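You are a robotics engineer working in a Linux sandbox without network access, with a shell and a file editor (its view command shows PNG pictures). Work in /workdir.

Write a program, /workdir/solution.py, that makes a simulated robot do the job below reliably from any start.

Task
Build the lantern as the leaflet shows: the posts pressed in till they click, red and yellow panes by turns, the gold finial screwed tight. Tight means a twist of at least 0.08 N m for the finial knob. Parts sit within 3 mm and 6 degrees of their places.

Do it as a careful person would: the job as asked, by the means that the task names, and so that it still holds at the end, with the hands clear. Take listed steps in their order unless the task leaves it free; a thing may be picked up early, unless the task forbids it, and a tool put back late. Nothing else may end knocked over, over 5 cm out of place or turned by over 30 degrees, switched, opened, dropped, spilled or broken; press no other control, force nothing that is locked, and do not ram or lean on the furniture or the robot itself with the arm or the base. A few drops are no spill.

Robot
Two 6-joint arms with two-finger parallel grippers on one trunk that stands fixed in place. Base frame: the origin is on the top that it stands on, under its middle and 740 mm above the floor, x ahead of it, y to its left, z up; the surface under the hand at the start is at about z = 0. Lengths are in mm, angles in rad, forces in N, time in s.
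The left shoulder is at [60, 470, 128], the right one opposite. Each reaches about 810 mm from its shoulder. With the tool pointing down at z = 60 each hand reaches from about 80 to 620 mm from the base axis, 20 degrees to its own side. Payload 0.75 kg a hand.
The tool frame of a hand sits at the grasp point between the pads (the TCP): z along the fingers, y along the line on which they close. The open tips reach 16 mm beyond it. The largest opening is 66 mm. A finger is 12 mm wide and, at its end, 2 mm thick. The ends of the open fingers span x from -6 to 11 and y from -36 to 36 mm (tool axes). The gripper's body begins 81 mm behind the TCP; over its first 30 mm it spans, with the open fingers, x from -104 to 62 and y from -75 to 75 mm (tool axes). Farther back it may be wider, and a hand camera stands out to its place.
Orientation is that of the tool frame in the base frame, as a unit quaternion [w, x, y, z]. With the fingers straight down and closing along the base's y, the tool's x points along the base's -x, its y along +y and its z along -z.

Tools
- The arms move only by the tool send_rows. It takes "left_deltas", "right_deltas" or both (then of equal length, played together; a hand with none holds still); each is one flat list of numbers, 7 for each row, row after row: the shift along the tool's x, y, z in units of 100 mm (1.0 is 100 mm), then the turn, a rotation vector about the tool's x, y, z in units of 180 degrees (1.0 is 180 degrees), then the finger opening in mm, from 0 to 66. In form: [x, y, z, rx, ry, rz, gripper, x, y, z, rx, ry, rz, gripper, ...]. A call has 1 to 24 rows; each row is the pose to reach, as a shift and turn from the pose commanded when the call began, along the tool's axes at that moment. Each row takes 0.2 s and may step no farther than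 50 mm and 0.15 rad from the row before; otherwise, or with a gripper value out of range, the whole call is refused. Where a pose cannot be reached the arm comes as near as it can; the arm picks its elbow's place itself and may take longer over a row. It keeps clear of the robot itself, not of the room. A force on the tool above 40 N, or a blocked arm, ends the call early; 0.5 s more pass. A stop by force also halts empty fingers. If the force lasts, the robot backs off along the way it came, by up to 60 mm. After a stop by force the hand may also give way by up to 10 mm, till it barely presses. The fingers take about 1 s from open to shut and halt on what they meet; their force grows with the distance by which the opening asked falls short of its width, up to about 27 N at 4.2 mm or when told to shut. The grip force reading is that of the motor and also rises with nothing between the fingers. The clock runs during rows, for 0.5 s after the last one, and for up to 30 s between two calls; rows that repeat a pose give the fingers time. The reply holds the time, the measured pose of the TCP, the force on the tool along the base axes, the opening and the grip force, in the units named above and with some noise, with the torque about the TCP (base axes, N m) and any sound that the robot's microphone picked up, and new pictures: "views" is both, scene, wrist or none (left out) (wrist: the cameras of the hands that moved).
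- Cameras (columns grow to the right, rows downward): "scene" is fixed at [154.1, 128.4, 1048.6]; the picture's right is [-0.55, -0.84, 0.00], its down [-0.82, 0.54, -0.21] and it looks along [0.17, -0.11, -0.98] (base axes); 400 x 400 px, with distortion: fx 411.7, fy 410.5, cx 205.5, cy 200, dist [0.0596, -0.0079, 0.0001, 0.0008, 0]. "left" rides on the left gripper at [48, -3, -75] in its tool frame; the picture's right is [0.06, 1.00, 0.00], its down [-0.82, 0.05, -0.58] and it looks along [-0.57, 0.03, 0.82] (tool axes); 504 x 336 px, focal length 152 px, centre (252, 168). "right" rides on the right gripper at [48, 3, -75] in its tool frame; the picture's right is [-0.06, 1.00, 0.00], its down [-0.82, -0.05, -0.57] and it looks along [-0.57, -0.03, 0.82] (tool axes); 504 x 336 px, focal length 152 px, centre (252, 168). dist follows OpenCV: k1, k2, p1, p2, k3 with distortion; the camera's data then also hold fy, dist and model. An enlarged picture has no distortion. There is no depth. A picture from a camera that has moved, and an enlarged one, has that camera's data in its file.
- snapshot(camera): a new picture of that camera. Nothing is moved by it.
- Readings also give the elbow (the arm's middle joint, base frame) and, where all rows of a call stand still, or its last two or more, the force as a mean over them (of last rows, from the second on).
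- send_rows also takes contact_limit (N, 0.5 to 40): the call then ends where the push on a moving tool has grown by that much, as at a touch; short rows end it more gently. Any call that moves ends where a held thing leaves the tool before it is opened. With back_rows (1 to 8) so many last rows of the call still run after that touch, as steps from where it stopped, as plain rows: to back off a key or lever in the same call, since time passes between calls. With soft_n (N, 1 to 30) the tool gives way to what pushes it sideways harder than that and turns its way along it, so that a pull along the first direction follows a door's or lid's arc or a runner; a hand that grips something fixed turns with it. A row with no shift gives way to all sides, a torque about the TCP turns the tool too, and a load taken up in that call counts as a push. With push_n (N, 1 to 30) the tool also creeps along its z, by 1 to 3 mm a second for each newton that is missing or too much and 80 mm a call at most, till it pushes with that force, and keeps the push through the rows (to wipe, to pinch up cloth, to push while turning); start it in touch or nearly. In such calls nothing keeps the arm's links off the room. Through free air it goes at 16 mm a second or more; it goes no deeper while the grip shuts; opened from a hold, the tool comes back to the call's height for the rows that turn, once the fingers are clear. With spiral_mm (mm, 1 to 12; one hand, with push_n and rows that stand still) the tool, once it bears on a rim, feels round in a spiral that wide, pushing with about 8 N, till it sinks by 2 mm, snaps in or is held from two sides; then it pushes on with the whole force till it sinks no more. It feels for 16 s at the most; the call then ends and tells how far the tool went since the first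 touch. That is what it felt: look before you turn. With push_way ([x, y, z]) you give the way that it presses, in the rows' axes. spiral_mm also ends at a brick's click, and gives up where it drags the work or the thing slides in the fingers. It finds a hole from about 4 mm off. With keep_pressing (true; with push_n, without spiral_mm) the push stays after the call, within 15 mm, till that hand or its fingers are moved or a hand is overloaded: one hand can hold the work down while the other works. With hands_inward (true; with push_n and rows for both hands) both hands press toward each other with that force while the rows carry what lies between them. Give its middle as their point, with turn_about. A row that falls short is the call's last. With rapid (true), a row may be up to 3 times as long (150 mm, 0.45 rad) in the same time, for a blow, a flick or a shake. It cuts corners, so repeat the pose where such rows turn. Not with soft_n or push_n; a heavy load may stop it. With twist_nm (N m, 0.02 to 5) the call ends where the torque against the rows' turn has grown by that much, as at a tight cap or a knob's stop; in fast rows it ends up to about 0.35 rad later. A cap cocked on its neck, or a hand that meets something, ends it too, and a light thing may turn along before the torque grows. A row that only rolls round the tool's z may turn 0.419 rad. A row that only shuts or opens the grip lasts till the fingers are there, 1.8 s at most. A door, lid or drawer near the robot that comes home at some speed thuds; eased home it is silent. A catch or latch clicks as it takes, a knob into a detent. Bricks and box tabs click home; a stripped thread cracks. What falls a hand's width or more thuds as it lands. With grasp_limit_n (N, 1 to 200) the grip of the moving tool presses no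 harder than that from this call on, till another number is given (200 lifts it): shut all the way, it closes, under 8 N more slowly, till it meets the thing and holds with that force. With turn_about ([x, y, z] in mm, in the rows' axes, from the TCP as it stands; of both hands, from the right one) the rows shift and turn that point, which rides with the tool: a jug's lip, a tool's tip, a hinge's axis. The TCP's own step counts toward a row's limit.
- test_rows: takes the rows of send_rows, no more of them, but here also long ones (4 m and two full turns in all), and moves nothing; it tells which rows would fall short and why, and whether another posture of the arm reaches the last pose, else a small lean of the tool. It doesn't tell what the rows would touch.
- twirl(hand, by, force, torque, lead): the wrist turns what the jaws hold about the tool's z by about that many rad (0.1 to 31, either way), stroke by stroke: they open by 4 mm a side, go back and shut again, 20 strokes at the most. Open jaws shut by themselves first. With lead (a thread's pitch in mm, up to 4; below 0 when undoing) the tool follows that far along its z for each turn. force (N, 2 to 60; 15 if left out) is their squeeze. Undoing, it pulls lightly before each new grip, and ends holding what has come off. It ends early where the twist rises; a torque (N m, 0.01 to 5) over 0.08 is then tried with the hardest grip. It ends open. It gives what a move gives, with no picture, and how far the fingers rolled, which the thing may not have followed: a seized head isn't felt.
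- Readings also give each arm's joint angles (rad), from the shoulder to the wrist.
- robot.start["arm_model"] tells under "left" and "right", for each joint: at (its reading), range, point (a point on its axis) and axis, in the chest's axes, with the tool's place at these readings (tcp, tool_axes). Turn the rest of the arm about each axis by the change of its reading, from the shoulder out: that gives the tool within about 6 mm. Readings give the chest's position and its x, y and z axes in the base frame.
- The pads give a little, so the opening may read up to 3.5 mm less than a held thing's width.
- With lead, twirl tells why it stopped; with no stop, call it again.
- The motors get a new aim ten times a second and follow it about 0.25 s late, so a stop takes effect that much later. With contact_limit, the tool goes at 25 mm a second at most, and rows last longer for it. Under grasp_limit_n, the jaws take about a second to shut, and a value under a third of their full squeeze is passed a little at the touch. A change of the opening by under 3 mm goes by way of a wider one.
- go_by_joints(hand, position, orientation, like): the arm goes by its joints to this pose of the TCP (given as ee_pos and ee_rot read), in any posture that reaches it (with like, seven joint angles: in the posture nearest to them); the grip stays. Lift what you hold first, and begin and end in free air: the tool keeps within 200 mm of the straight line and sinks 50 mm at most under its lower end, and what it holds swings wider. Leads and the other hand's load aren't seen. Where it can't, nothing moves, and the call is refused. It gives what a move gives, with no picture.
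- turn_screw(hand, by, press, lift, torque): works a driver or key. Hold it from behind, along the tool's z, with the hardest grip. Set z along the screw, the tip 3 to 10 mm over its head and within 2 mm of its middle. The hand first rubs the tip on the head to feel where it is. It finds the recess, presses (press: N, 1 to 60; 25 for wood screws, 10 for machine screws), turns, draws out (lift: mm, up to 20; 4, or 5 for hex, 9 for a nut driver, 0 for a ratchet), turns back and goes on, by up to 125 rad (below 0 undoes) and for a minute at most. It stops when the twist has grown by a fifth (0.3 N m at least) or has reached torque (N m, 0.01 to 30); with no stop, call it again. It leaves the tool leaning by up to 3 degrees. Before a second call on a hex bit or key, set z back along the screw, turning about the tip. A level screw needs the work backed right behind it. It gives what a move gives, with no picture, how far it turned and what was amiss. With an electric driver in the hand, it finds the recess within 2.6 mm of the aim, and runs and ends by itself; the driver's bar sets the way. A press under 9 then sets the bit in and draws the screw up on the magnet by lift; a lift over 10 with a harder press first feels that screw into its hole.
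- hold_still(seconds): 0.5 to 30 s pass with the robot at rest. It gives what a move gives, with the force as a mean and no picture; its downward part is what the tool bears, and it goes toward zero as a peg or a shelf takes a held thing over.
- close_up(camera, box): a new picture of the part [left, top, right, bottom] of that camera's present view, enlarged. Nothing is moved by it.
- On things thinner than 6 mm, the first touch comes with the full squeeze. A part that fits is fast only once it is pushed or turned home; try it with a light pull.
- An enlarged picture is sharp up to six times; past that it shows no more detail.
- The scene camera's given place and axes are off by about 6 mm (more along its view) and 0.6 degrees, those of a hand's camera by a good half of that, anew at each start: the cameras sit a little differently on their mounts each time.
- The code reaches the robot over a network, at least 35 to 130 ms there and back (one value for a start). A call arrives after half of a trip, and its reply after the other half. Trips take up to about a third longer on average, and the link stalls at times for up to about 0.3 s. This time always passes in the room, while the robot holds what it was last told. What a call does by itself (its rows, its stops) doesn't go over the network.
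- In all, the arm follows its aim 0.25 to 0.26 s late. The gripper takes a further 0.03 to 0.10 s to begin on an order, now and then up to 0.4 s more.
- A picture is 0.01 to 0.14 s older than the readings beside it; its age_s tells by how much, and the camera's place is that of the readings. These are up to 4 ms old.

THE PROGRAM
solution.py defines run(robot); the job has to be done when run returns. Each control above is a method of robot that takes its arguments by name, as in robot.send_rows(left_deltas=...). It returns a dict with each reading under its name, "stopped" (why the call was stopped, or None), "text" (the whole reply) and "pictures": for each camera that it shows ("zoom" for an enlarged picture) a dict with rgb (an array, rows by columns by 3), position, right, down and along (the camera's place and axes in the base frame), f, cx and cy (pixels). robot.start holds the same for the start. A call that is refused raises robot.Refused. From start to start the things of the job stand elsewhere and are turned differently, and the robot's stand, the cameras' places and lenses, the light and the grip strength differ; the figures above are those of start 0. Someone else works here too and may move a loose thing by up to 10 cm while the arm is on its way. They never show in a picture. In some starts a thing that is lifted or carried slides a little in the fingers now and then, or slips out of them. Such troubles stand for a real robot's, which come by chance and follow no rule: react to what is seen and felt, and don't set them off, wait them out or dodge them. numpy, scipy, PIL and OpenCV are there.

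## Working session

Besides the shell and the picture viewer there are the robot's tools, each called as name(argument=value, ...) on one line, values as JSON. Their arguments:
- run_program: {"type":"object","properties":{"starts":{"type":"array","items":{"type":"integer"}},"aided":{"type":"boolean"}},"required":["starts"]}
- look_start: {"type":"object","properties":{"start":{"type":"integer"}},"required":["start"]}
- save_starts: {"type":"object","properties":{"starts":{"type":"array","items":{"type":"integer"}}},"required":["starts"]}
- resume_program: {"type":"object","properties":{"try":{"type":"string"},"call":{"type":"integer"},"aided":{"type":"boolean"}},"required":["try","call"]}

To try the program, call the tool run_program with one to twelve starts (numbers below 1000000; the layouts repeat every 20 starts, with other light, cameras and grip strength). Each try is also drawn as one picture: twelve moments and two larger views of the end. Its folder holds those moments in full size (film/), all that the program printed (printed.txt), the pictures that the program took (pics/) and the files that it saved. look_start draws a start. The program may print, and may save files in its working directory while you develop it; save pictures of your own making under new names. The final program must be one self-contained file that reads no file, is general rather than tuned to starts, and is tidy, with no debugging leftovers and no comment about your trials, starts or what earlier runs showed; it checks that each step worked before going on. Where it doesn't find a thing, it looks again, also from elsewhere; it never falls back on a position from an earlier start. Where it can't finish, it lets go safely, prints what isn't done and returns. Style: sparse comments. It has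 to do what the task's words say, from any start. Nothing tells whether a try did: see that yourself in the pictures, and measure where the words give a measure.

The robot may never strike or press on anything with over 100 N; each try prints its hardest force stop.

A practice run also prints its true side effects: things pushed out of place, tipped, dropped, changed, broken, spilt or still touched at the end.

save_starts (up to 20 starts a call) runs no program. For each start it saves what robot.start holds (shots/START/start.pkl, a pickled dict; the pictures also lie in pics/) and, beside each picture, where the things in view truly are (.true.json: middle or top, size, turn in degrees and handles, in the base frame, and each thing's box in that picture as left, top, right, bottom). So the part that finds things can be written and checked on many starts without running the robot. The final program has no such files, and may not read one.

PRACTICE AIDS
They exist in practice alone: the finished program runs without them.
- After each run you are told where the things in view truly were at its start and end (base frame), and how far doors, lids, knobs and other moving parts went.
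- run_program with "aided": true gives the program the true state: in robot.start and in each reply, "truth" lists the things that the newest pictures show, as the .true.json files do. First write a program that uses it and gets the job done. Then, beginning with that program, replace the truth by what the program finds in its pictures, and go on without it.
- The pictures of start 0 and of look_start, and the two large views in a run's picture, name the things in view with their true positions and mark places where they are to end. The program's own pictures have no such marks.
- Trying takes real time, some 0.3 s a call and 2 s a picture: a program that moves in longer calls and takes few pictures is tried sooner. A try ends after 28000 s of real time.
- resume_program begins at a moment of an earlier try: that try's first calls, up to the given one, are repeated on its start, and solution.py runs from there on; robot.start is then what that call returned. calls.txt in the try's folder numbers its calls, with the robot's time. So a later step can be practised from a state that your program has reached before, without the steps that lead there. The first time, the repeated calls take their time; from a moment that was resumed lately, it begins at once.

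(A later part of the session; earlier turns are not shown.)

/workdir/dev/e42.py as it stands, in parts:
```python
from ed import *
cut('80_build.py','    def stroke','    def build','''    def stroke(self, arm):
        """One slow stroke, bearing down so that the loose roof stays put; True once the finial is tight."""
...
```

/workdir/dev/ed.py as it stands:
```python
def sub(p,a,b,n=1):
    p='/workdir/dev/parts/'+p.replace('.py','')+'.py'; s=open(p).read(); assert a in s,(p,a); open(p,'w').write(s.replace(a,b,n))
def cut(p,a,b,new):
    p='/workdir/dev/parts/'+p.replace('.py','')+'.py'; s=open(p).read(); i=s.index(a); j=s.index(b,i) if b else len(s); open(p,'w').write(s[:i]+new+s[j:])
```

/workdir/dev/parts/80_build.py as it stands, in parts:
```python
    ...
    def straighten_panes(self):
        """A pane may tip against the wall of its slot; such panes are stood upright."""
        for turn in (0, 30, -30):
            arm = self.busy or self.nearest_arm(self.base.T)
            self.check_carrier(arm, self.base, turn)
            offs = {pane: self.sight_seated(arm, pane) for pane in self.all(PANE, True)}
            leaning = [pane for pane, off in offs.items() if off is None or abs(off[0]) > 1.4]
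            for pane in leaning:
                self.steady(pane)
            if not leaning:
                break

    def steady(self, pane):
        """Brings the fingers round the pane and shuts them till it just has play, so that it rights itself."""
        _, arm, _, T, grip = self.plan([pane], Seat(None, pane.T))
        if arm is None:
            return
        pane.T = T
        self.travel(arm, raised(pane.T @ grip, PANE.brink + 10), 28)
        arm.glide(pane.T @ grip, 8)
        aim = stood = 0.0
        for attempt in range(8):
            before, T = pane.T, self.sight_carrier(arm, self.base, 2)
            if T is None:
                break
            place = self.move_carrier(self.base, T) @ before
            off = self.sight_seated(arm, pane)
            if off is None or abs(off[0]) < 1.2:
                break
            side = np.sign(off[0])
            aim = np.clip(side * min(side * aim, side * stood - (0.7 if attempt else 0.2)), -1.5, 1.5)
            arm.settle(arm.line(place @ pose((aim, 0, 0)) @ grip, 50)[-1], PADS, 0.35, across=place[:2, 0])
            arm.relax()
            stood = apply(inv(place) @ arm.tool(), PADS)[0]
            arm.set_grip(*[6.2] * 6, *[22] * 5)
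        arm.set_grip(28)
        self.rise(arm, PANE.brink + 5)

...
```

resume_program(try="031_start50", call=619)

```text
start 50: the program ran to its end; ended at 940 s after 21 calls; force stops 0; side effects: none; picture: runs/038_start50/film.png
truly, at the start (base frame, mm): electric candle middle [551.0, 237.0, 36.0], turned -129.0 degrees; red pane middle [418.0, -300.0, 71.0], turned -91.0 degrees; yellow pane middle [413.0, -380.0, 71.0], turned -91.0 degrees; red pane middle [459.0, -301.0, 71.0], turned -91.0 degrees; yellow pane middle [458.0, -381.0, 71.0], turned -91.0 degrees; red pane middle [504.0, -302.0, 71.0], turned -91.0 degrees; yellow pane middle [503.0, -382.0, 71.0], turned -91.0 degrees; lantern frame middle [150.0, 222.0, 7.0], turned 59.0 degrees; lantern roof middle [85.0, -195.0, 35.0], turned 107.0 degrees; lantern post middle [404.0, 273.0, 79.0], turned 79.0 degrees; lantern post middle [394.0, 222.0, 79.0], turned 79.0 degrees; lantern post middle [385.0, 171.0, 79.0], turned 79.0 degrees; lantern post middle [455.0, 263.0, 79.0], turned 79.0 degrees; lantern post middle [446.0, 212.0, 79.0], turned 79.0 degrees; lantern post middle [436.0, 161.0, 79.0], turned 79.0 degrees; finial knob middle [402.0, -150.0, 22.0], turned -36.0 degrees
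truly, at the end (base frame, mm): electric candle middle [285.0, -71.0, 54.0], turned 156.0 degrees; red pane middle [314.0, -19.0, 84.0], turned -30.0 degrees; yellow pane middle [255.0, -19.0, 84.0], turned -150.0 degrees; red pane middle [225.0, -70.0, 84.0], turned -90.0 degrees; yellow pane middle [255.0, -121.0, 84.0], turned 150.0 degrees; red pane middle [315.0, -122.0, 84.0], turned -150.0 degrees; yellow pane middle [343.0, -70.0, 84.0], turned -90.0 degrees; lantern frame middle [150.0, 222.0, 7.0], turned 59.0 degrees; lantern roof middle [85.0, -195.0, 35.0], turned 107.0 degrees; lantern post middle [226.0, -105.0, 92.0], turned 30.0 degrees; lantern post middle [285.0, -138.0, 92.0], turned 30.0 degrees; lantern post middle [344.0, -104.0, 92.0], turned 61.0 degrees; lantern post middle [343.0, -36.0, 92.0], turned 45.0 degrees; lantern post middle [225.0, -37.0, 92.0], turned 47.0 degrees; lantern post middle [284.0, -2.0, 92.0], turned 61.0 degrees; finial knob middle [402.0, -150.0, 22.0], turned -36.0 degrees
right ['1.8', '1.8', '1.7', '1.7', '1.8', '1.8', '1.8', '1.8']
1.9 1.7 1.8 1.9 1.9 2.0
```

```bash
cd /workdir/dev; cat > e43.py <<'E'
from ed import *
sub('80_build.py','for turn in (0, 30, -30):\n            arm = self.busy','for turn, allowed in ((0, 1.4), (30, 2.0), (-30, 2.0), (0, 2.2), (30, 2.2)):\n            arm = self.busy')
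sub('80_build.py','abs(off[0]) > 1.4]','abs(off[0]) > allowed]')
sub('80_build.py','abs(off[0]) < 1.2:','abs(off[0]) < min(1.2 + 0.4 * attempt, 2.0):')
E
python3 e43.py; cd ..; grep -E "take .* False|TROUBLE|RISEN" runs/02[5-9]_*/trace.txt runs/03[01]_*/trace.txt | grep -v 030_start39 | cut -c6-120 | sed 's/trace.txt://' | awk -F/ '{c[$1]++; if (c[$1]<=2) print}'
```

```text
025_start0/[471 792s] TROUBLE the pane does not go into its place ['build', 'put_panes', 'install', 'inst
025_start0/[667 1058s] TROUBLE the pane does not go into its place ['put_panes', 'install', 'install', 'r
025_start10/[588 944s] TROUBLE right arm stopped: stopped in row 9 (right hand): the held thing left the 
025_start10/[607 970s] take roof red right False gap 47.7 lean 7 hold dev 
025_start13/[443 714s] TROUBLE the base is not where it was ['install', 'install', 'fit_in', 'new', 'line
025_start13/[599 952s] TROUBLE the pane does not go into its place ['put_panes', 'install', 'install', 'r
025_start14/[463 758s] TROUBLE the pane does not reach its place as it is held ['install', 'install', 'fi
025_start14/[469 765s] TROUBLE the pane does not reach its place as it is held ['install', 'recover', 'fi
025_start4/[136 215s] TROUBLE the base is not where it was ['install', 'install', 'fit_in', 'new', 'line_
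028_start10/[891 1237s] TROUBLE the base is not where it was ['build', 'put_frame', 'install', 'install',
028_start14/[447 732s] TROUBLE no arm can bring the pane to its place ['build', 'put_panes', 'install', '
028_start16/[895 1260s] TROUBLE the base is not where it was ['body', 'build', 'put_frame', 'straighten_p
028_start17/[365 595s] take pane red right False gap 19.8 lean 7 hold dev 
028_start18/[401 658s] TROUBLE no arm can bring the pane to its place ['build', 'put_panes', 'install', '
028_start19/[355 572s] take pane red right False gap 19.9 lean 7 hold dev 
028_start19/[400 643s] TROUBLE the pane is not to be seen ['put_panes', 'install', 'install', 'fetch', 's
028_start2/[700 1074s] TROUBLE left arm stopped: stopped in row 7 (left hand): the held thing left the to
028_start2/[745 1138s] TROUBLE the finial is not to be seen ['put_finial', 'install', 'install', 'recover
028_start3/[403 652s] TROUBLE the pane does not go into its place ['build', 'put_panes', 'install', 'inst
028_start3/[471 765s] TROUBLE the pane does not go into its place ['put_panes', 'install', 'install', 're
029_start23/[780 1206s] take finial yellow right False gap 47.8 lean 21 hold dev 
029_start23/[825 1276s] TROUBLE the finial is not to be seen ['put_finial', 'install', 'install', 'fetch'
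029_start25/[584 915s] take frame brown right False gap 51.6 lean 14 hold dev 
029_start26/[283 462s] TROUBLE the post does not go into its place ['build', 'put_posts', 'install', 'ins
029_start26/[323 522s] take post brown left False gap 29.6 lean 12 hold dev 
029_start29/[334 534s] TROUBLE the pane does not go into its place ['put_panes', 'pass_on', 'install', 'i
030_start43/[646 976s] TROUBLE right arm stopped: stopped in row 8 (right hand): the held thing left the 
031_start47/[568 914s] take frame brown left False gap 51.9 lean 7 hold dev 
```

```bash
cd /workdir/dev; cat parts/40_room.py parts/50_spot.py; grep -B3 -A8 "take frame .* False" ../runs/031_start47/trace.txt | cut -c1-140
```

```text
# ---------------------------------------------------------------- free ways

FIXTURES = [(0, 0, 3000, -100, 0), (0, 0, 45, 0, 1000), (60, 470, 115, 0, 210), (60, -470, 115, 0, 210)]


def hand_balls(gap):
    """Spheres (x, y, z, radius) that outline the hand."""
    finger = np.vstack([np.linspace(a, b, 10) for a, b in zip(FINGER[:4], FINGER[4:])])
    finger = np.c_[finger + (0, gap / 2, 0), np.zeros(len(finger))]
    rail = [(x, y, -93, 14) for x in (-18, 0, 18) for y in np.linspace(-62, 62, 7)]
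    cameras = [(48, y, -80, 16) for y in (-10, 10)] + [(x, 0, -115, 32) for x in (-75, -40, 30)]
    return np.vstack([finger, finger * (1, -1, 1, 1), rail, cameras,
                      [(0, 0, z, 42) for z in (-140, -170, -200)]])


class Room:
    """Distances from an arm, and what it holds, to the things around it."""

    def __init__(self, arm, solids, gap, loaded=False):
        self.arm, self.solids, self.balls = arm, solids, hand_balls(gap)
        if loaded:
            balls = arm.load.kind.balls
            self.balls = np.vstack([self.balls, np.c_[apply(arm.hold, balls[:, :3]), balls[:, 3]]])

    def lowest(self, tool):
        return (tool[..., 2, :3] @ self.balls[:, :3].T - self.balls[:, 3]).min(-1) + tool[..., 2, 3]

    def clearance(self, tool):
        """The least distance for each of these tool poses."""
        P = self.balls[:, :3] @ tool[..., :3, :3].swapaxes(-1, -2) + tool[..., None, :3, 3]
        points = P.reshape(-1, 3)
        x, y, r, low, high = self.solids.T
        near = ((x + r > points[:, 0].min() - 70) & (x - r < points[:, 0].max() + 70)
                & (y + r > points[:, 1].min() - 70) & (y - r < points[:, 1].max() + 70))
        x, y, r, low, high = self.solids[near].T
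        aside = np.hypot(P[..., :1] - x, P[..., 1:2] - y) - r
        above = np.maximum(P[..., 2:] - high, low - P[..., 2:])
        away = np.where((aside > 0) & (above > 0), np.hypot(aside, above), np.maximum(aside, above))
        return (away.min(-1) - self.balls[:, 3]).min(-1)

    def way(self, goal, floor):
        """Corners of a free joint path from here to the goal, over `floor` but for its ends."""
        for margin, widening in ((16, 0.2), (10, 0.1), (5, 0.02)):
            corners = self.search(goal, floor, margin, widening)
            if corners:
                return corners
        raise Trouble(f"no free way for the {self.arm.hand} arm")

    def search(self, goal, floor, margin, widening):
        """A lazy roadmap; near its ends the path may be as tight as they are."""
        arm, rng = self.arm, np.random.default_rng(margin)
        nodes = [arm.q, goal]
        ends = arm.tool(np.array(nodes))
        end_room, end_low = self.clearance(ends), self.lowest(ends)
        known = {}
        for q, T, low in zip(nodes[:], ends, end_low):
            if low < floor:
                shifts = [UP * (floor + 8 - low)] + [polar(90, yaw_of(T) + k * np.pi / 4, (floor - low) * 0.8)
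                                                     for k in range(8)]
                near = [arm.reach(pose(shift) @ T, q) for shift in shifts if self.clearance(pose(shift) @ T) > 5]
                nodes += [q for q in near if q is not None]

        def free(a, b):
            reach = abs(b - a) @ (600, 550, 400, 300, 330, 150)
            tool = arm.tool(np.linspace(a, b, int(reach / 14) + 2))
            off = tool[:, None, :3, 3] - ends[:, :3, 3]
            least = np.minimum((end_low - 4 + 2.5 * widening * norm(off[..., :2])).min(1), floor)
            need = np.minimum((end_room - 1.5 + widening * norm(off)).min(1), margin)
            return (self.lowest(tool) >= least).all() and all(
                (self.clearance(tool[i:i + 12]) >= need[i:i + 12]).all() for i in range(0, len(tool), 12))

        for _ in range(5):
            probes = apply_all(arm.tool(np.array(nodes)), [(0, 0, 100), (0, 80, -100), (0, -80, -100)])
            length = norm(probes[:, None] - probes).mean(-1) + 40
            for (i, j), ok in known.items():
                if not ok:
                    length[i, j] = length[j, i] = 0
            while True:
                before = dijkstra(length, indices=1, return_predecessors=True)[1]
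                if before[0] < 0:
                    break
                route = [0]
                while route[-1] != 1:
                    route.append(before[route[-1]])
                for i, j in zip(route, route[1:]):
                    if (i, j) not in known:
                        known[i, j] = known[j, i] = free(nodes[i], nodes[j])
                    if not known[i, j]:
                        length[i, j] = length[j, i] = 0
                        break
                else:
                    return [nodes[i] for i in route]
            for _ in range(24):
                share = np.clip(rng.uniform(-0.6, 1.6), 0, 1)
                q = arm.q + (goal - arm.q) * share
                T = arm.tool(q)
                rise = rng.uniform(0, 190)
                T[:3, 3] += UP * rise - polar(rng.uniform(0, 1.3) ** 2 * rise, arm.heading(T[:3, 3]))
                T[:2, 3] += rng.normal(0, 30, 2) * (rng.random() < 0.6)
                q = arm.reach(T, q)
                if q is not None and self.clearance(T) > min(margin, end_room.min() + 4):
                    nodes.append(q)
        return None


def apply_all(T, P):
    return np.asarray(P, float) @ T[:, :3, :3].swapaxes(1, 2) + T[:, None, :3, 3]


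# ---------------------------------------------------------------- spotting

LEAFLET_SLOPE = 1.8


def spot_base(view, around, reach):
    """The best guess at the base, from the dark hexagon of its slots."""
    pitch = 1.5
    g = np.arange(-reach - 85, reach + 85, pitch)
    grid = around + np.stack([*np.meshgrid(g, g), np.zeros((len(g), len(g)))], -1)
    image = view.sample(np.log(view.rgb[..., 0].astype(np.float32) + 20), view.pixels(grid), 4.5)
    image = cv2.morphologyEx(image, cv2.MORPH_BLACKHAT, np.ones((9, 9), np.uint8))
    image = cv2.GaussianBlur(np.minimum(image, 0.6), (0, 0), 1.2)
    found = []
    for scale in (0.94, 1, 1.06):
        for yaw in np.arange(0, SIXTH, 3 * DEG):
            mask = np.zeros((111, 111), np.float32)
            corners = apply(flat(55, 55, 0, yaw), hexagon(HOLE_RING * scale / pitch))[:, :2]
            cv2.polylines(mask, [corners.round().astype(np.int32)], True, 1, 3)
            match = cv2.matchTemplate(image, cv2.GaussianBlur(mask, (0, 0), 1.2), cv2.TM_CCOEFF_NORMED)
            _, score, _, (i, j) = cv2.minMaxLoc(match)
            found.append((score, scale, yaw, i, j))
    _, scale, yaw, i, j = max(found)
    eye = view.T[:3, 3]
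    return flat(*(eye + (grid[j + 55, i + 55] - eye) / scale), yaw)


def ramp(x, zero, one):
    return np.clip((x - zero) / (one - zero), 0, 1)


def log_colours(view):
    return np.log(cv2.GaussianBlur(view.rgb.astype(np.float32), (0, 0), 0.8) + 12)


def tints(view):
    """How much each pixel looks like each material, judged against the table's colour."""
    colours = log_colours(view) - view.table
    light = colours[..., 1]
    red, yellow = colours[..., 0] - light, light - colours[..., 2]
    return {"brown": ramp(red, 0.05, 0.15) * ramp(red, 0.75, 0.55) * ramp(light, -0.3, -0.7) * ramp(yellow, 0.45, 0.3),
            "red": ramp(red, 0.4, 0.65),
            "yellow": ramp(yellow, 0.36, 0.55) * ramp(red, 0.6, 0.4),
            "cream": ramp(np.hypot(red - 0.07, yellow - 0.145), 0.065, 0.035) * ramp(light, -0.9, -0.6),
            "table": ramp(np.hypot(red, yellow), 0.05, 0.025) * ramp(light, -1.3, -0.9)}


def table_grid(low, high, pitch):
    x, y = np.meshgrid(*(np.arange(a, b, pitch) for a, b in zip(low[:2], high[:2])))
    return np.stack([x, y, 0 * x], -1)


class Survey:
    """Several views of a stretch of the table, in which parts are found by colour and shape."""

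    def __init__(self, views, low, high):
        self.views, self.low, self.high = views, low, high
        self.tints = [tints(view) for view in views]

    def discount(self, things):
        self.views = [view.without(things) for view in self.views]

    def seen(self, P, tint):
        """For each view: whether it shows these points, and how much they have the tint."""
        uvs = [view.pixels(P) for view in self.views]
        return (np.array([view.sample(255 - view.covered, uv) == 255 for view, uv in zip(self.views, uvs)]),
                np.array([view.sample(maps[tint], uv) for view, maps, uv in zip(self.views, self.tints, uvs)]))

    def layer(self, P, tint):
        shown, values = self.seen(P, tint)
        weights = shown / (1 + (norm(P - [[[view.T[:3, 3]]] for view in self.views]) / 450) ** 4)
        return ((weights * values).sum(0) / (weights.sum(0) + 0.1)).astype(np.float32)

    def find(self, group, span):
        """The score and the pose, turned by up to `span`, at which these things show best."""
        marks = {}
        for thing in group:
            inside, around = (apply(thing.T, points) for points in thing.kind.marks)
            sets = [(thing.tint, inside, 1), (thing.tint, around, -1)]
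            if thing.kind in (CANDLE, FINIAL):
                sets = [(thing.tint, inside, 0.7), (thing.tint, around, -0.7), ("table", around * (1, 1, 0), 0.3)]
            for tint, points, weight in sets:
                for x, y, z in points:
                    marks.setdefault((tint, 5 * round(z / 5)), []).append((x, y, weight / len(points) / len(group)))
        marks = {key: np.array(mark) for key, mark in marks.items()}
        turns = np.arange(-span, span + 1e-6, 7.5 * DEG)
        T = self.match(marks, self.low, self.high, 5.0, turns)[1]
        margin = 15 + max(norm(mark[:, :2]).max() for mark in marks.values())
        turns = yaw_of(T) + np.arange(-6, 6.1, 1.5) * DEG * (span > 0)
        return self.match(marks, T[:3, 3] - margin, T[:3, 3] + margin, 1.5, np.unique(turns))

    def match(self, marks, low, high, pitch, turns):
        grid = table_grid(low, high, pitch)
        layers = {(tint, z): self.layer(grid + UP * z, tint) for tint, z in marks}
        half = int(max(norm(mark[:, :2]).max() for mark in marks.values()) / pitch) + 1
        found = []
        for turn in turns:
            score = 0
            for key, mark in marks.items():
                cells = (apply(flat(0, 0, 0, turn), mark)[:, :2] / pitch).round().astype(int) + half
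                kernel = np.zeros((2 * half + 1,) * 2, np.float32)
                np.add.at(kernel, (cells[:, 1], cells[:, 0]), mark[:, 2])
                score = score + cv2.filter2D(layers[key], -1, kernel, borderType=cv2.BORDER_CONSTANT)
            _, top, _, (i, j) = cv2.minMaxLoc(cv2.GaussianBlur(score, (0, 0), 2.2 / pitch))
            found.append((top, flat(*grid[j, i], turn)))
        return max(found, key=lambda match: match[0])

    def clutter(self, known, pitch=16.0):
        """Upright cylinders over all that is neither bare table nor among the known ones."""
        grid = table_grid(self.low, self.high, pitch)
        solid = (norm(grid[..., None, :2] - known[:, :2]) > known[:, 2] + 25).all(-1)
        heights = np.zeros(solid.shape)
        for z in range(0, 300, 20):
            shown, table = self.seen(grid + UP * z, "table")
            solid &= shown.any(0) & ((shown * table).max(0) < 0.7)
            if z == 0:
                solid = binary_opening(solid, np.ones((2, 2)))
            heights[solid] = z + 25
        depth = pitch * maximum_filter1d(np.cumsum(heights > 0, axis=1), 7, axis=0)
        heights = np.minimum(heights, 70 + LEAFLET_SLOPE * depth)
        cells = grid[heights > 0]
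        return np.c_[cells[:, :2], np.full(len(cells), 0.8 * pitch), cells[:, 2], heights[heights > 0]]
[560 895s] === install frame 13
[565 908s]   fit sight_lantern slack 5 moved [ 0.01  0.86 -0.33] [-0.12  0.02 -0.05] share 0.72 good 193 at [292.32 -23.62  29.67]
[568 914s]   fit sight frame slack 6 moved [ 1.8  -8.76  0.72] [ 0.02 -0.06 -2.16] share 0.18 good 22 at [144.8  206.24   0.72]
[568 914s] take frame brown left False gap 51.9 lean 7 hold dev 
[579 930s] find frame 0.75 [191. 193.] 0
[582 935s]   fit sight frame slack 6 moved [ 0.83 -1.94 -0.76] [-0.17  0.19  0.46] share 0.92 good 109 at [191.83 191.06  -0.76]
[584 938s]   fit sight frame slack 2.5 moved [-0.17 -0.08 -0.05] [-0.04 -0.01 -0.03] share 0.95 good 104 at [191.66 190.98  -0.81]
[587 944s] take frame brown left True gap 32.4 lean 7 hold dev [-0.13  0.22 -0.03 -0.06 -0.03  0.  ]
[588 944s]   fit sight_load frame 1 share 0.88 good 69
[588 944s] sight_load [ 0.27 -0.46  0.17 -0.07  0.14  0.15]
[591 951s]   fit slide frame 1 share 0.79 good 62
[591 951s] sight_slide [0. 0. 0. 0. 0. 0.]
```

```bash
cd /workdir/dev && ls -la . parts && cat build.sh && cat x15.py && cat harness.py
```

```text
.:
total 109912
drwxr-xr-x 9 agent agent     4096 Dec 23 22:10 .
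drwxr-xr-x 8 agent agent     4096 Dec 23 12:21 ..
drwxr-xr-x 2 agent agent     4096 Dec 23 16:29 __pycache__
-rw-r--r-- 1 agent agent  1333627 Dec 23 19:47 a.png
-rw-r--r-- 1 agent agent  2076947 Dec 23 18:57 b.png
-rw-r--r-- 1 agent agent     1395 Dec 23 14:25 b10.py
-rw-r--r-- 1 agent agent     2361 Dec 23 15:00 b11.py
-rw-r--r-- 1 agent agent     1215 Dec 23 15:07 b12.py
-rw-r--r-- 1 agent agent     1676 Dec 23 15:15 b13.py
-rw-r--r-- 1 agent agent     1847 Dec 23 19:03 b14.py
-rw-r--r-- 1 agent agent     1958 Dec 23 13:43 b8.py
-rw-r--r-- 1 agent agent     2324 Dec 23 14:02 b9.py
-rw-r--r-- 1 agent agent     1043 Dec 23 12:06 basepos.py
-rwxr-xr-x 1 agent agent      218 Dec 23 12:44 build.sh
-rw-r--r-- 1 agent agent    53163 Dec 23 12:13 d005.pkl
-rw-r--r-- 1 agent agent     3527 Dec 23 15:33 dbg.py
-rw-r--r-- 1 agent agent    13170 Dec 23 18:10 e1.py
-rw-r--r-- 1 agent agent     3408 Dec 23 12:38 e10.py
-rw-r--r-- 1 agent agent     1309 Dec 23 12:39 e11.py
-rw-r--r-- 1 agent agent     3298 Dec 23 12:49 e12.py
-rw-r--r-- 1 agent agent     1493 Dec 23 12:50 e13.py
-rw-r--r-- 1 agent agent      511 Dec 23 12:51 e14.py
-rw-r--r-- 1 agent agent     1189 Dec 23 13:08 e15.py
-rw-r--r-- 1 agent agent      523 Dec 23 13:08 e16.py
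-rw-r--r-- 1 agent agent     1429 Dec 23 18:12 e2.py
-rw-r--r-- 1 agent agent      267 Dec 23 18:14 e3.py
-rw-r--r-- 1 agent agent     2572 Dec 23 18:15 e4.py
-rw-r--r-- 1 agent agent     2518 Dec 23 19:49 e40.py
-rw-r--r-- 1 agent agent     1997 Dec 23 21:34 e41.py
-rw-r--r-- 1 agent agent     1303 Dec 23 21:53 e42.py
-rw-r--r-- 1 agent agent      353 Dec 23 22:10 e43.py
-rw-r--r-- 1 agent agent     1049 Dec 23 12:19 e5.py
-rw-r--r-- 1 agent agent      578 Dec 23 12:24 e6.py
-rw-r--r-- 1 agent agent      638 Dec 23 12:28 e7.py
-rw-r--r-- 1 agent agent      235 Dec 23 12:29 e8.py
-rw-r--r-- 1 agent agent     2351 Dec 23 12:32 e9.py
-rw-r--r-- 1 agent agent      325 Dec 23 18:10 ed.py
-rw-r--r-- 1 agent agent  9511722 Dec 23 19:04 fin.pkl
-rw-r--r-- 1 agent agent     1237 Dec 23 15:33 harness.py
-rw-r--r-- 1 agent agent     3035 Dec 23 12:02 kin.py
-rw-r--r-- 1 agent agent    86346 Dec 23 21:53 lib.py
-rw-r--r-- 1 agent agent 94172126 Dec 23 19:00 loads.pkl
-rw-r--r-- 1 agent agent     1220 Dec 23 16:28 logger.py
-rw-r--r-- 1 agent agent      764 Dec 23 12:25 mont.py
-rw-r--r-- 1 agent agent     2301 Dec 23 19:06 o0.txt
-rw-r--r-- 1 agent agent     2609 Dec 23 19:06 o1.txt
drwxr-xr-x 2 agent agent     4096 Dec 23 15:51 parts
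drwxr-xr-x 2 agent agent     4096 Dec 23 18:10 parts_028
drwxr-xr-x 2 agent agent     4096 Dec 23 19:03 parts_029
drwxr-xr-x 2 agent agent     4096 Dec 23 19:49 parts_030
drwxr-xr-x 2 agent agent     4096 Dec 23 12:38 parts_old1
drwxr-xr-x 2 agent agent     4096 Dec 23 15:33 parts_old2
-rw-r--r-- 1 agent agent      463 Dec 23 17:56 q1.py
-rw-r--r-- 1 agent agent      720 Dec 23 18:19 q10.py
-rw-r--r-- 1 agent agent      584 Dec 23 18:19 q11.py
-rw-r--r-- 1 agent agent     1219 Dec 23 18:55 q12.py
-rw-r--r-- 1 agent agent      947 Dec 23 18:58 q13.py
-rw-r--r-- 1 agent agent      426 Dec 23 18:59 q14.py
-rw-r--r-- 1 agent agent      947 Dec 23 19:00 q15.py
-rw-r--r-- 1 agent agent      453 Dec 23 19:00 q16.py
-rw-r--r-- 1 agent agent      800 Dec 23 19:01 q17.py
-rw-r--r-- 1 agent agent      827 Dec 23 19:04 q18.py
-rw-r--r-- 1 agent agent      797 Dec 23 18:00 q2.py
-rw-r--r-- 1 agent agent      813 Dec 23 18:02 q3.py
-rw-r--r-- 1 agent agent     1692 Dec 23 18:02 q4.py
-rw-r--r-- 1 agent agent      794 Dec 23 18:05 q5.py
-rw-r--r-- 1 agent agent     1458 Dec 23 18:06 q6.py
-rw-r--r-- 1 agent agent      707 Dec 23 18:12 q7.py
-rw-r--r-- 1 agent agent      690 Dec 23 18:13 q8.py
-rw-r--r-- 1 agent agent      479 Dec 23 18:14 q9.py
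-rw-r--r-- 1 agent agent      278 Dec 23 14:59 roofT.pkl
-rw-r--r-- 1 agent agent      682 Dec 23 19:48 s1.py
-rw-r--r-- 1 agent agent      956 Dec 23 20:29 s2.py
-rw-r--r-- 1 agent agent  2416245 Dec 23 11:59 scenes0.png
-rw-r--r-- 1 agent agent  2412633 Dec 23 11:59 scenes1.png
-rw-r--r-- 1 agent agent     3381 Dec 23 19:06 sim.py
-rw-r--r-- 1 agent agent      336 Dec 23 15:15 t1.py
-rw-r--r-- 1 agent agent      215 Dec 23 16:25 t10.py
-rw-r--r-- 1 agent agent      823 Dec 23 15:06 t2.py
-rw-r--r-- 1 agent agent      875 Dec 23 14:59 t3.py
-rw-r--r-- 1 agent agent      542 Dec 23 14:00 t4.py
-rw-r--r-- 1 agent agent      945 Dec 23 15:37 t5.py
-rw-r--r-- 1 agent agent      146 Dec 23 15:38 t6.py
-rw-r--r-- 1 agent agent     2096 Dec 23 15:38 t7.py
-rw-r--r-- 1 agent agent      774 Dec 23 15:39 t8.py
-rw-r--r-- 1 agent agent     2299 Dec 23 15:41 t9.py
-rw-r--r-- 1 agent agent     1585 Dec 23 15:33 tools.py
-rw-r--r-- 1 agent agent      650 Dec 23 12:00 truth.py
-rw-r--r-- 1 agent agent      356 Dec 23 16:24 v1.py
-rw-r--r-- 1 agent agent     4643 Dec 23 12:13 vis0.py
-rw-r--r-- 1 agent agent     1232 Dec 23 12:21 x1.py
-rw-r--r-- 1 agent agent     4807 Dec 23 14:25 x10.py
-rw-r--r-- 1 agent agent     5773 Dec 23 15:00 x11.py
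-rw-r--r-- 1 agent agent     4627 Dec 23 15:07 x12.py
-rw-r--r-- 1 agent agent     5088 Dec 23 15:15 x13.py
-rw-r--r-- 1 agent agent     1399 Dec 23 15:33 x14.py
-rw-r--r-- 1 agent agent     3435 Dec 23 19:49 x15.py
-rw-r--r-- 1 agent agent     1764 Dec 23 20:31 x16.py
-rw-r--r-- 1 agent agent     2002 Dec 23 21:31 x17.py
-rw-r--r-- 1 agent agent     1285 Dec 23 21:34 x18.py
-rw-r--r-- 1 agent agent      509 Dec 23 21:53 x19.py
-rw-r--r-- 1 agent agent     1249 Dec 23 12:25 x2.py
-rw-r--r-- 1 agent agent      651 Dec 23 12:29 x3.py
-rw-r--r-- 1 agent agent     3645 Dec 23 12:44 x4.py
-rw-r--r-- 1 agent agent     2451 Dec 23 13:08 x5.py
-rw-r--r-- 1 agent agent     4323 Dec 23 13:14 x6.py
-rw-r--r-- 1 agent agent     4932 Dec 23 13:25 x7.py
-rw-r--r-- 1 agent agent     5221 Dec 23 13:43 x8.py
-rw-r--r-- 1 agent agent     5736 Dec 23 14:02 x9.py
-rw-r--r-- 1 agent agent     3412 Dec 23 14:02 xc.py

parts:
total 108
drwxr-xr-x 2 agent agent  4096 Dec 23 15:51 .
drwxr-xr-x 9 agent agent  4096 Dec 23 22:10 ..
-rw-r--r-- 1 agent agent  2028 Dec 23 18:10 00_head.py
-rw-r--r-- 1 agent agent 13790 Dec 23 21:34 10_arm.py
-rw-r--r-- 1 agent agent  9503 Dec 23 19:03 20_vision.py
-rw-r--r-- 1 agent agent 10135 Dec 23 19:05 30_shapes.py
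-rw-r--r-- 1 agent agent  5426 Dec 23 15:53 40_room.py
-rw-r--r-- 1 agent agent  6266 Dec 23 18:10 50_spot.py
-rw-r--r-- 1 agent agent 12148 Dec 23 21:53 60_job.py
-rw-r--r-- 1 agent agent 19257 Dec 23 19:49 70_handle.py
-rw-r--r-- 1 agent agent  7874 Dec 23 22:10 80_build.py
#!/bin/bash
# build.sh [experiment file]
cd /workdir/dev; cat parts/*.py > lib.py
if [ -n "$1" ]; then cat lib.py harness.py $1 > ../solution.py; else cp lib.py ../solution.py; fi; python3 -m py_compile ../solution.py
def f2(x): return np.round(x,2)
def rel(job,T): return f2(gap_between(job.base.T,T)[:3])
_best_fit=best_fit
def best_fit(sights,guess,doubt,slack,starts=()):
    fit=_best_fit(sights,guess,doubt,slack,starts)
    who=sys._getframe(1).f_code.co_name; th=sys._getframe(1).f_locals.get('thing'); who='slide' if who=='<genexpr>' else who; name=who+(' '+th.kind.name if th else '')
    v=sights[0][0]
    E=np.vstack([moved(fit.T,shape(apply(inv(fit.T),v.T[:3,3]))) for _,shape in sights])
    H.R.note('fit',name,v,E,guess,fit.T,fit.share,fit.seen)
    d=gap_between(guess,fit.T); R=guess[:3,:3]
    say('  fit',name,'slack',slack,'moved',f2(R@d[:3]),f2(R@d[3:]/DEG),'share %.2f good %d'%(fit.share,fit.good),'at',f2(fit.T[:3,3]))
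    return fit
@after(Survey,'find')
def _(r,s,group,span): say('find',group[0].kind.name,round(r[0],2),f2(r[1][:2,3]),round(yaw_of(r[1])/DEG))
@after(Job,'calibrate')
def _(r,job,a,s): say(a.hand,len(s),a.error*np.r_[[57.3]*6,K6,1,1,1],job.base.T[:3,3],yaw_of(job.base.T)/DEG)
@after(Job,'peck')
def _(r,job,arm,touch): say('  peck',f2(r),'off',f2((arm.held()-touch)[:2,3]))
@after(Arm,'press')
def _(r,arm,T,point,force,*a): say('  press',force,'short',f2(arm.held()[:3,3]-(T@arm.hold)[:3,3]),arm.heard,'F',H.R.last[arm.hand+'_contact_force'],'gap',arm.gap)
@after(Arm,'roll')
def _(r,arm,by,*a,**k): say('  roll',f2(by),r[0],round(r[1],3),'q6',round(arm.q[5],3),'gap',arm.gap,'z',f2(arm.tool()[:3,3]))
@after(Job,'take')
def _(r,job,arm,thing,grip): say('take',thing.kind.name,thing.tint,arm.hand,r,'gap',arm.gap,'lean',round(np.arccos(-grip[2,2])/DEG),'hold dev',f2(gap_between(inv(grip),arm.hold)*K6) if r else '')
@after(Job,'let_go')
def _(r,job,arm,seat,P): say('LET GO',arm.hand,f2(P[:3,3]))
@after(Job,'line_up')
def _(r,job,arm,seat,show): say('line_up',f2(r[:3,3]),'q',f2(arm.q),'gap',arm.gap)
@after(Job,'sight_seated')
def _(r,job,arm,thing): say('seated',thing.kind.name,f2(thing.T[:2,3]),None if r is None else f2(r))
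def _wrap(name):
    old=getattr(Job,name)
    def new(job,arm,*a):
        h=arm.hold; old(job,arm,*a); say(name,f2(gap_between(h,arm.hold)*K6))
    setattr(Job,name,new)
_wrap('sight_load'); _wrap('sight_slide')
@after(Job,'is_gone')
def _(r,job,arm,t):
    if r: say('RISEN',t.kind.name)
@after(Job,'steady')
def _(r,job,p): say('steadied')
_init=Trouble.__init__
def _tr(s,*a): _init(s,*a); say('TROUBLE',*a,[f.name for f in traceback.extract_stack()[-6:-1]])
Trouble.__init__=_tr
_install=Job.install
def install(job,things,seat):
    n=sum(t.placed for t in job.things)
    if sys._getframe(1).f_code.co_name!='pass_on' and not(things[0].kind is PANE and things[0].carrier is job.base): checkpoint(job,str(n))
    say('=== install',things[0].kind.name,n)
    return _install(job,things,seat)
Job.install=install
def body(job):
    for k in range(2):
        try:
            job.build(); print('done'); break
        except Trouble as e:
            print('Trouble',e); checkpoint(job,'fail%d'%k)
        finally: job.withdraw()
    print('time',H.R.last['time'],'placed',sum(t.placed for t in job.things))
run=guarded(body)
@after(Job,'fit_load')
def _(fit,job,arm,sights,hold,turns,give):
    v,shape=sights[0]; name=('slide ' if give[0]<.5 else 'sight_load ')+arm.load.kind.name
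    H.R.note('fit',name,v,moved(fit.T,shape(apply(inv(fit.T),v.T[:3,3]))),arm.held(),fit.T,fit.share,fit.seen)
    say('  fit',name,len(turns),'share %.2f good %d'%(fit.share,fit.good))


import sys, pickle, time, traceback, os, glob
sys.path.insert(0,'/workdir/dev')
from logger import Proxy
import tools
cv2.setNumThreads(1)
np.set_printoptions(suppress=True,linewidth=200,precision=2)
K6=np.array([1,1,1,57.3,57.3,57.3])
class H:
    R=None
def say(*a): H.R.say(*a)
def begin(robot,resume=None):
    R=H.R=Proxy(robot); tools.slim(globals())
    if resume is None: return Job(R)
    job,n=tools.restore(globals(),resume,R); R.offset=n
    for a in job.arms: a.take_in(robot.start)
    return job
def checkpoint(job,name): tools.store(job,name,H.R.calls()); say('checkpoint',name)
def after(cls,name):
    def deco(f):
        old=getattr(cls,name)
        def new(*a,**k):
            r=old(*a,**k); f(r,*a,**k); return r
        setattr(cls,name,new)
    return deco
def note_fit(name,view,shape,guess,fit,*more):
    H.R.note('fit',name,view,moved(fit.T,shape(apply(inv(fit.T),view.T[:3,3]))),guess,fit.T,fit.share,fit.seen,*more)
def guarded(body,resume=None):
    def run(robot):
        job=begin(robot,resume)
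        try: body(job)
        except Exception:
            say(traceback.format_exc()); print(traceback.format_exc().splitlines()[-1]); checkpoint(job,'fail')
        finally: H.R.save()
    return run
```

```bash
cd /workdir/dev && cat parts/80_build.py
```

```text
    # ------------------------------------------------------------ the steps

    def is_taken(self, seat):
        return any(thing.placed and norm((thing.T - seat.T)[:3, 3]) < 8 for thing in self.things)

    def put_candle(self):
        if self.all(CANDLE):
            self.install(self.all(CANDLE), Seat(self.base, pose(-12 * UP)))

    def put_posts(self):
        arm = self.nearest_arm(self.all(HOLDER)[0].T)
        seats = [Seat(self.base, raised(hole_place(k), -11), "click") for k in range(6)]
        for seat in sorted(seats, key=lambda seat: -norm(seat.T[:3, 3] - arm.shoulder)):
            if not self.is_taken(seat):
                self.install(self.all(POST), seat)

    def put_panes(self):
        arm = self.nearest_arm(self.all(RACK)[0].T)
        seats = [Seat(self.base, raised(slot_place(k), -12), aside=30) for k in range(6)]
        far = np.argmax([norm(seat.T[:3, 3] - arm.shoulder) for seat in seats])
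        for k, seat in enumerate(seats[far:] + seats[:far]):
            if self.is_taken(seat):
                continue
            panes = [pane for pane in self.all(PANE) if pane.tint == ("red", "yellow")[k % 2]]
            if self.plan(panes, seat)[0] > 5:
                panes = self.pass_on(panes, seat, [s for s in seats if s is not seat and not self.is_taken(s)])
            self.install(panes, seat)

    def pass_on(self, panes, seat, free):
        """Stands a pane in a slot from which the other arm can bring it to the seat, if that is easier."""
        costs = [self.plan(panes, via)[0] + self.plan([Thing(PANE, via.T)], seat)[0] for via in free]
        if min(costs, default=np.inf) >= self.plan(panes, seat)[0]:
            return panes
        pane = self.install(panes, free[np.argmin(costs)])
        pane.placed = False
        return [pane]

    def straighten_panes(self):
        """A pane may tip against the wall of its slot; such panes are stood upright."""
        for turn, allowed in ((0, 1.4), (30, 2.0), (-30, 2.0), (0, 2.2), (30, 2.2)):
            arm = self.busy or self.nearest_arm(self.base.T)
            self.check_carrier(arm, self.base, turn)
            offs = {pane: self.sight_seated(arm, pane) for pane in self.all(PANE, True)}
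            leaning = [pane for pane, off in offs.items() if off is None or abs(off[0]) > allowed]
            for pane in leaning:
                self.steady(pane)
            if not leaning:
                break

    def steady(self, pane):
        """Brings the fingers round the pane and shuts them till it just has play, so that it rights itself."""
        _, arm, _, T, grip = self.plan([pane], Seat(None, pane.T))
        if arm is None:
            return
        pane.T = T
        self.travel(arm, raised(pane.T @ grip, PANE.brink + 10), 28)
        arm.glide(pane.T @ grip, 8)
        aim = stood = 0.0
        for attempt in range(8):
            before, T = pane.T, self.sight_carrier(arm, self.base, 2)
            if T is None:
                break
            place = self.move_carrier(self.base, T) @ before
            off = self.sight_seated(arm, pane)
            if off is None or abs(off[0]) < min(1.2 + 0.4 * attempt, 2.0):
                break
            side = np.sign(off[0])
            aim = np.clip(side * min(side * aim, side * stood - (0.7 if attempt else 0.2)), -1.5, 1.5)
            arm.settle(arm.line(place @ pose((aim, 0, 0)) @ grip, 50)[-1], PADS, 0.35, across=place[:2, 0])
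            arm.relax()
            stood = apply(inv(place) @ arm.tool(), PADS)[0]
            arm.set_grip(*[6.2] * 6, *[22] * 5)
        arm.set_grip(28)
        self.rise(arm, PANE.brink + 5)

    def put_frame(self):
        if self.all(FRAME):
            self.straighten_panes()
            self.install(self.all(FRAME), Seat(self.base, pose(122 * UP)))

    def put_roof(self):
        if self.all(ROOF):
            self.install(self.all(ROOF), Seat(self.all(FRAME, True)[0], pose(5 * UP)))

    def put_finial(self):
        seat = Seat(self.all(ROOF, True)[0], pose(60 * UP), "stud")
        arm = self.nearest_arm(seat.T)
        for _ in range(3):
            finial = self.install(self.all(FINIAL), seat) if self.all(FINIAL) else self.all(FINIAL, True)[0]
            if self.screw_tight(arm, seat):
                return
            self.check_carrier(arm, seat.carrier)
            off = self.sight_seated(arm, finial)
            if off is None or off[2] > 4:
                finial.T, finial.placed = raised(seat.T, 7), False
        raise Trouble("the finial does not get tight")

    def screw_tight(self, arm, seat):
        """Turns the finial down in long strokes of the wrist, and then tightens it."""
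        middle = seat.T[:3, 3] + 25 * UP
        for lean in np.arange(0, 12) * DEG:
            upright = pointing(middle, arm.heading(middle), lean) @ pose(-10 * UP)
            if np.isfinite(arm.strain(upright)):
                break
        behind = upright @ pose((45, 0, -8))
        self.travel(arm, behind, 44)
        arm.glide(upright, 8)
        unrolled, tight = arm.q[5], False
        for _ in range(16):
            arm.roll(-2.6 - arm.q[5])
            arm.fix_aim()
            q = arm.line(upright @ flat(0, 0, 0, arm.q[5] - unrolled), 50)[-1]
            arm.follow([q])
            arm.settle(q, 10 * UP, 0.7, 3)
            arm.set_grip(0, grasp_limit_n=14)
            there = arm.grips(FINIAL)
            tight = there and self.stroke(arm)
            arm.relax(42, grasp_limit_n=200)
            if tight or not there:
                break
        arm.roll(unrolled - arm.q[5])
        arm.fix_aim()
        arm.glide(behind, 8)
        return tight

    def stroke(self, arm):
        """One slow stroke, bearing down so that the loose roof stays put; True once the finial is tight."""
        start = arm.tool()
        arm.press(start, PADS, 4, 2)
        for _ in range(8):
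            stopped, twist = arm.roll(min(1.2, 2.2 - arm.q[5]), 0.055, twist_nm=0.06)
            if (stopped or twist > 0.13) and self.tighten(arm):
                return True
            if arm.q[5] > 2 or norm((arm.tool() - start)[:2, 3]) > 5:
                break
        return False

    def tighten(self, arm):
        """Turns on in small steps, with a hard grip, up to the thread's end; False if the finial turns freely."""
        arm.set_grip(0, grasp_limit_n=200)
        arm.press(arm.tool(), PADS, 4, 2)
        twists = [0.0]
        while len(twists) < 7 or (max(twists[-6:]) > TIGHT and len(twists) < 32):
            twists.append(arm.roll(0.014)[1])
            if min(twists[-2:]) > 3 * TIGHT or twists[-1] > 4 * TIGHT:
                return True
        arm.set_grip(0, grasp_limit_n=14)
        return len(twists) == 32 and np.median(twists) > 1.7 * TIGHT

    def build(self):
        """Does all that is still to be done."""
        if not self.all(HOLDER):
            self.get_ready()
        for put in (self.put_candle, self.put_posts, self.put_panes, self.put_frame, self.put_roof, self.put_finial):
            put()

    def withdraw(self):
        """Empties the working hand and takes it away."""
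        for act in (self.set_down, self.park) if self.busy else ():
            try:
                act(self.busy)
            except Trouble as trouble:
                print(f"Trouble: {trouble}.")

    def not_done(self):
        if not self.all(HOLDER):
            return "everything"
        parts = [thing.kind.name for thing in self.things if thing.kind.grips and not thing.placed]
        return ", ".join(parts + ["tightening the finial"])


def run(robot):
    job = Job(robot)
    for _ in range(3):
        try:
            job.build()
            print("The lantern is built.")
            return
        except Trouble as trouble:
            print(f"Trouble: {trouble}.")
        finally:
            job.withdraw()
    print(f"Not done: {job.not_done()}.")
```

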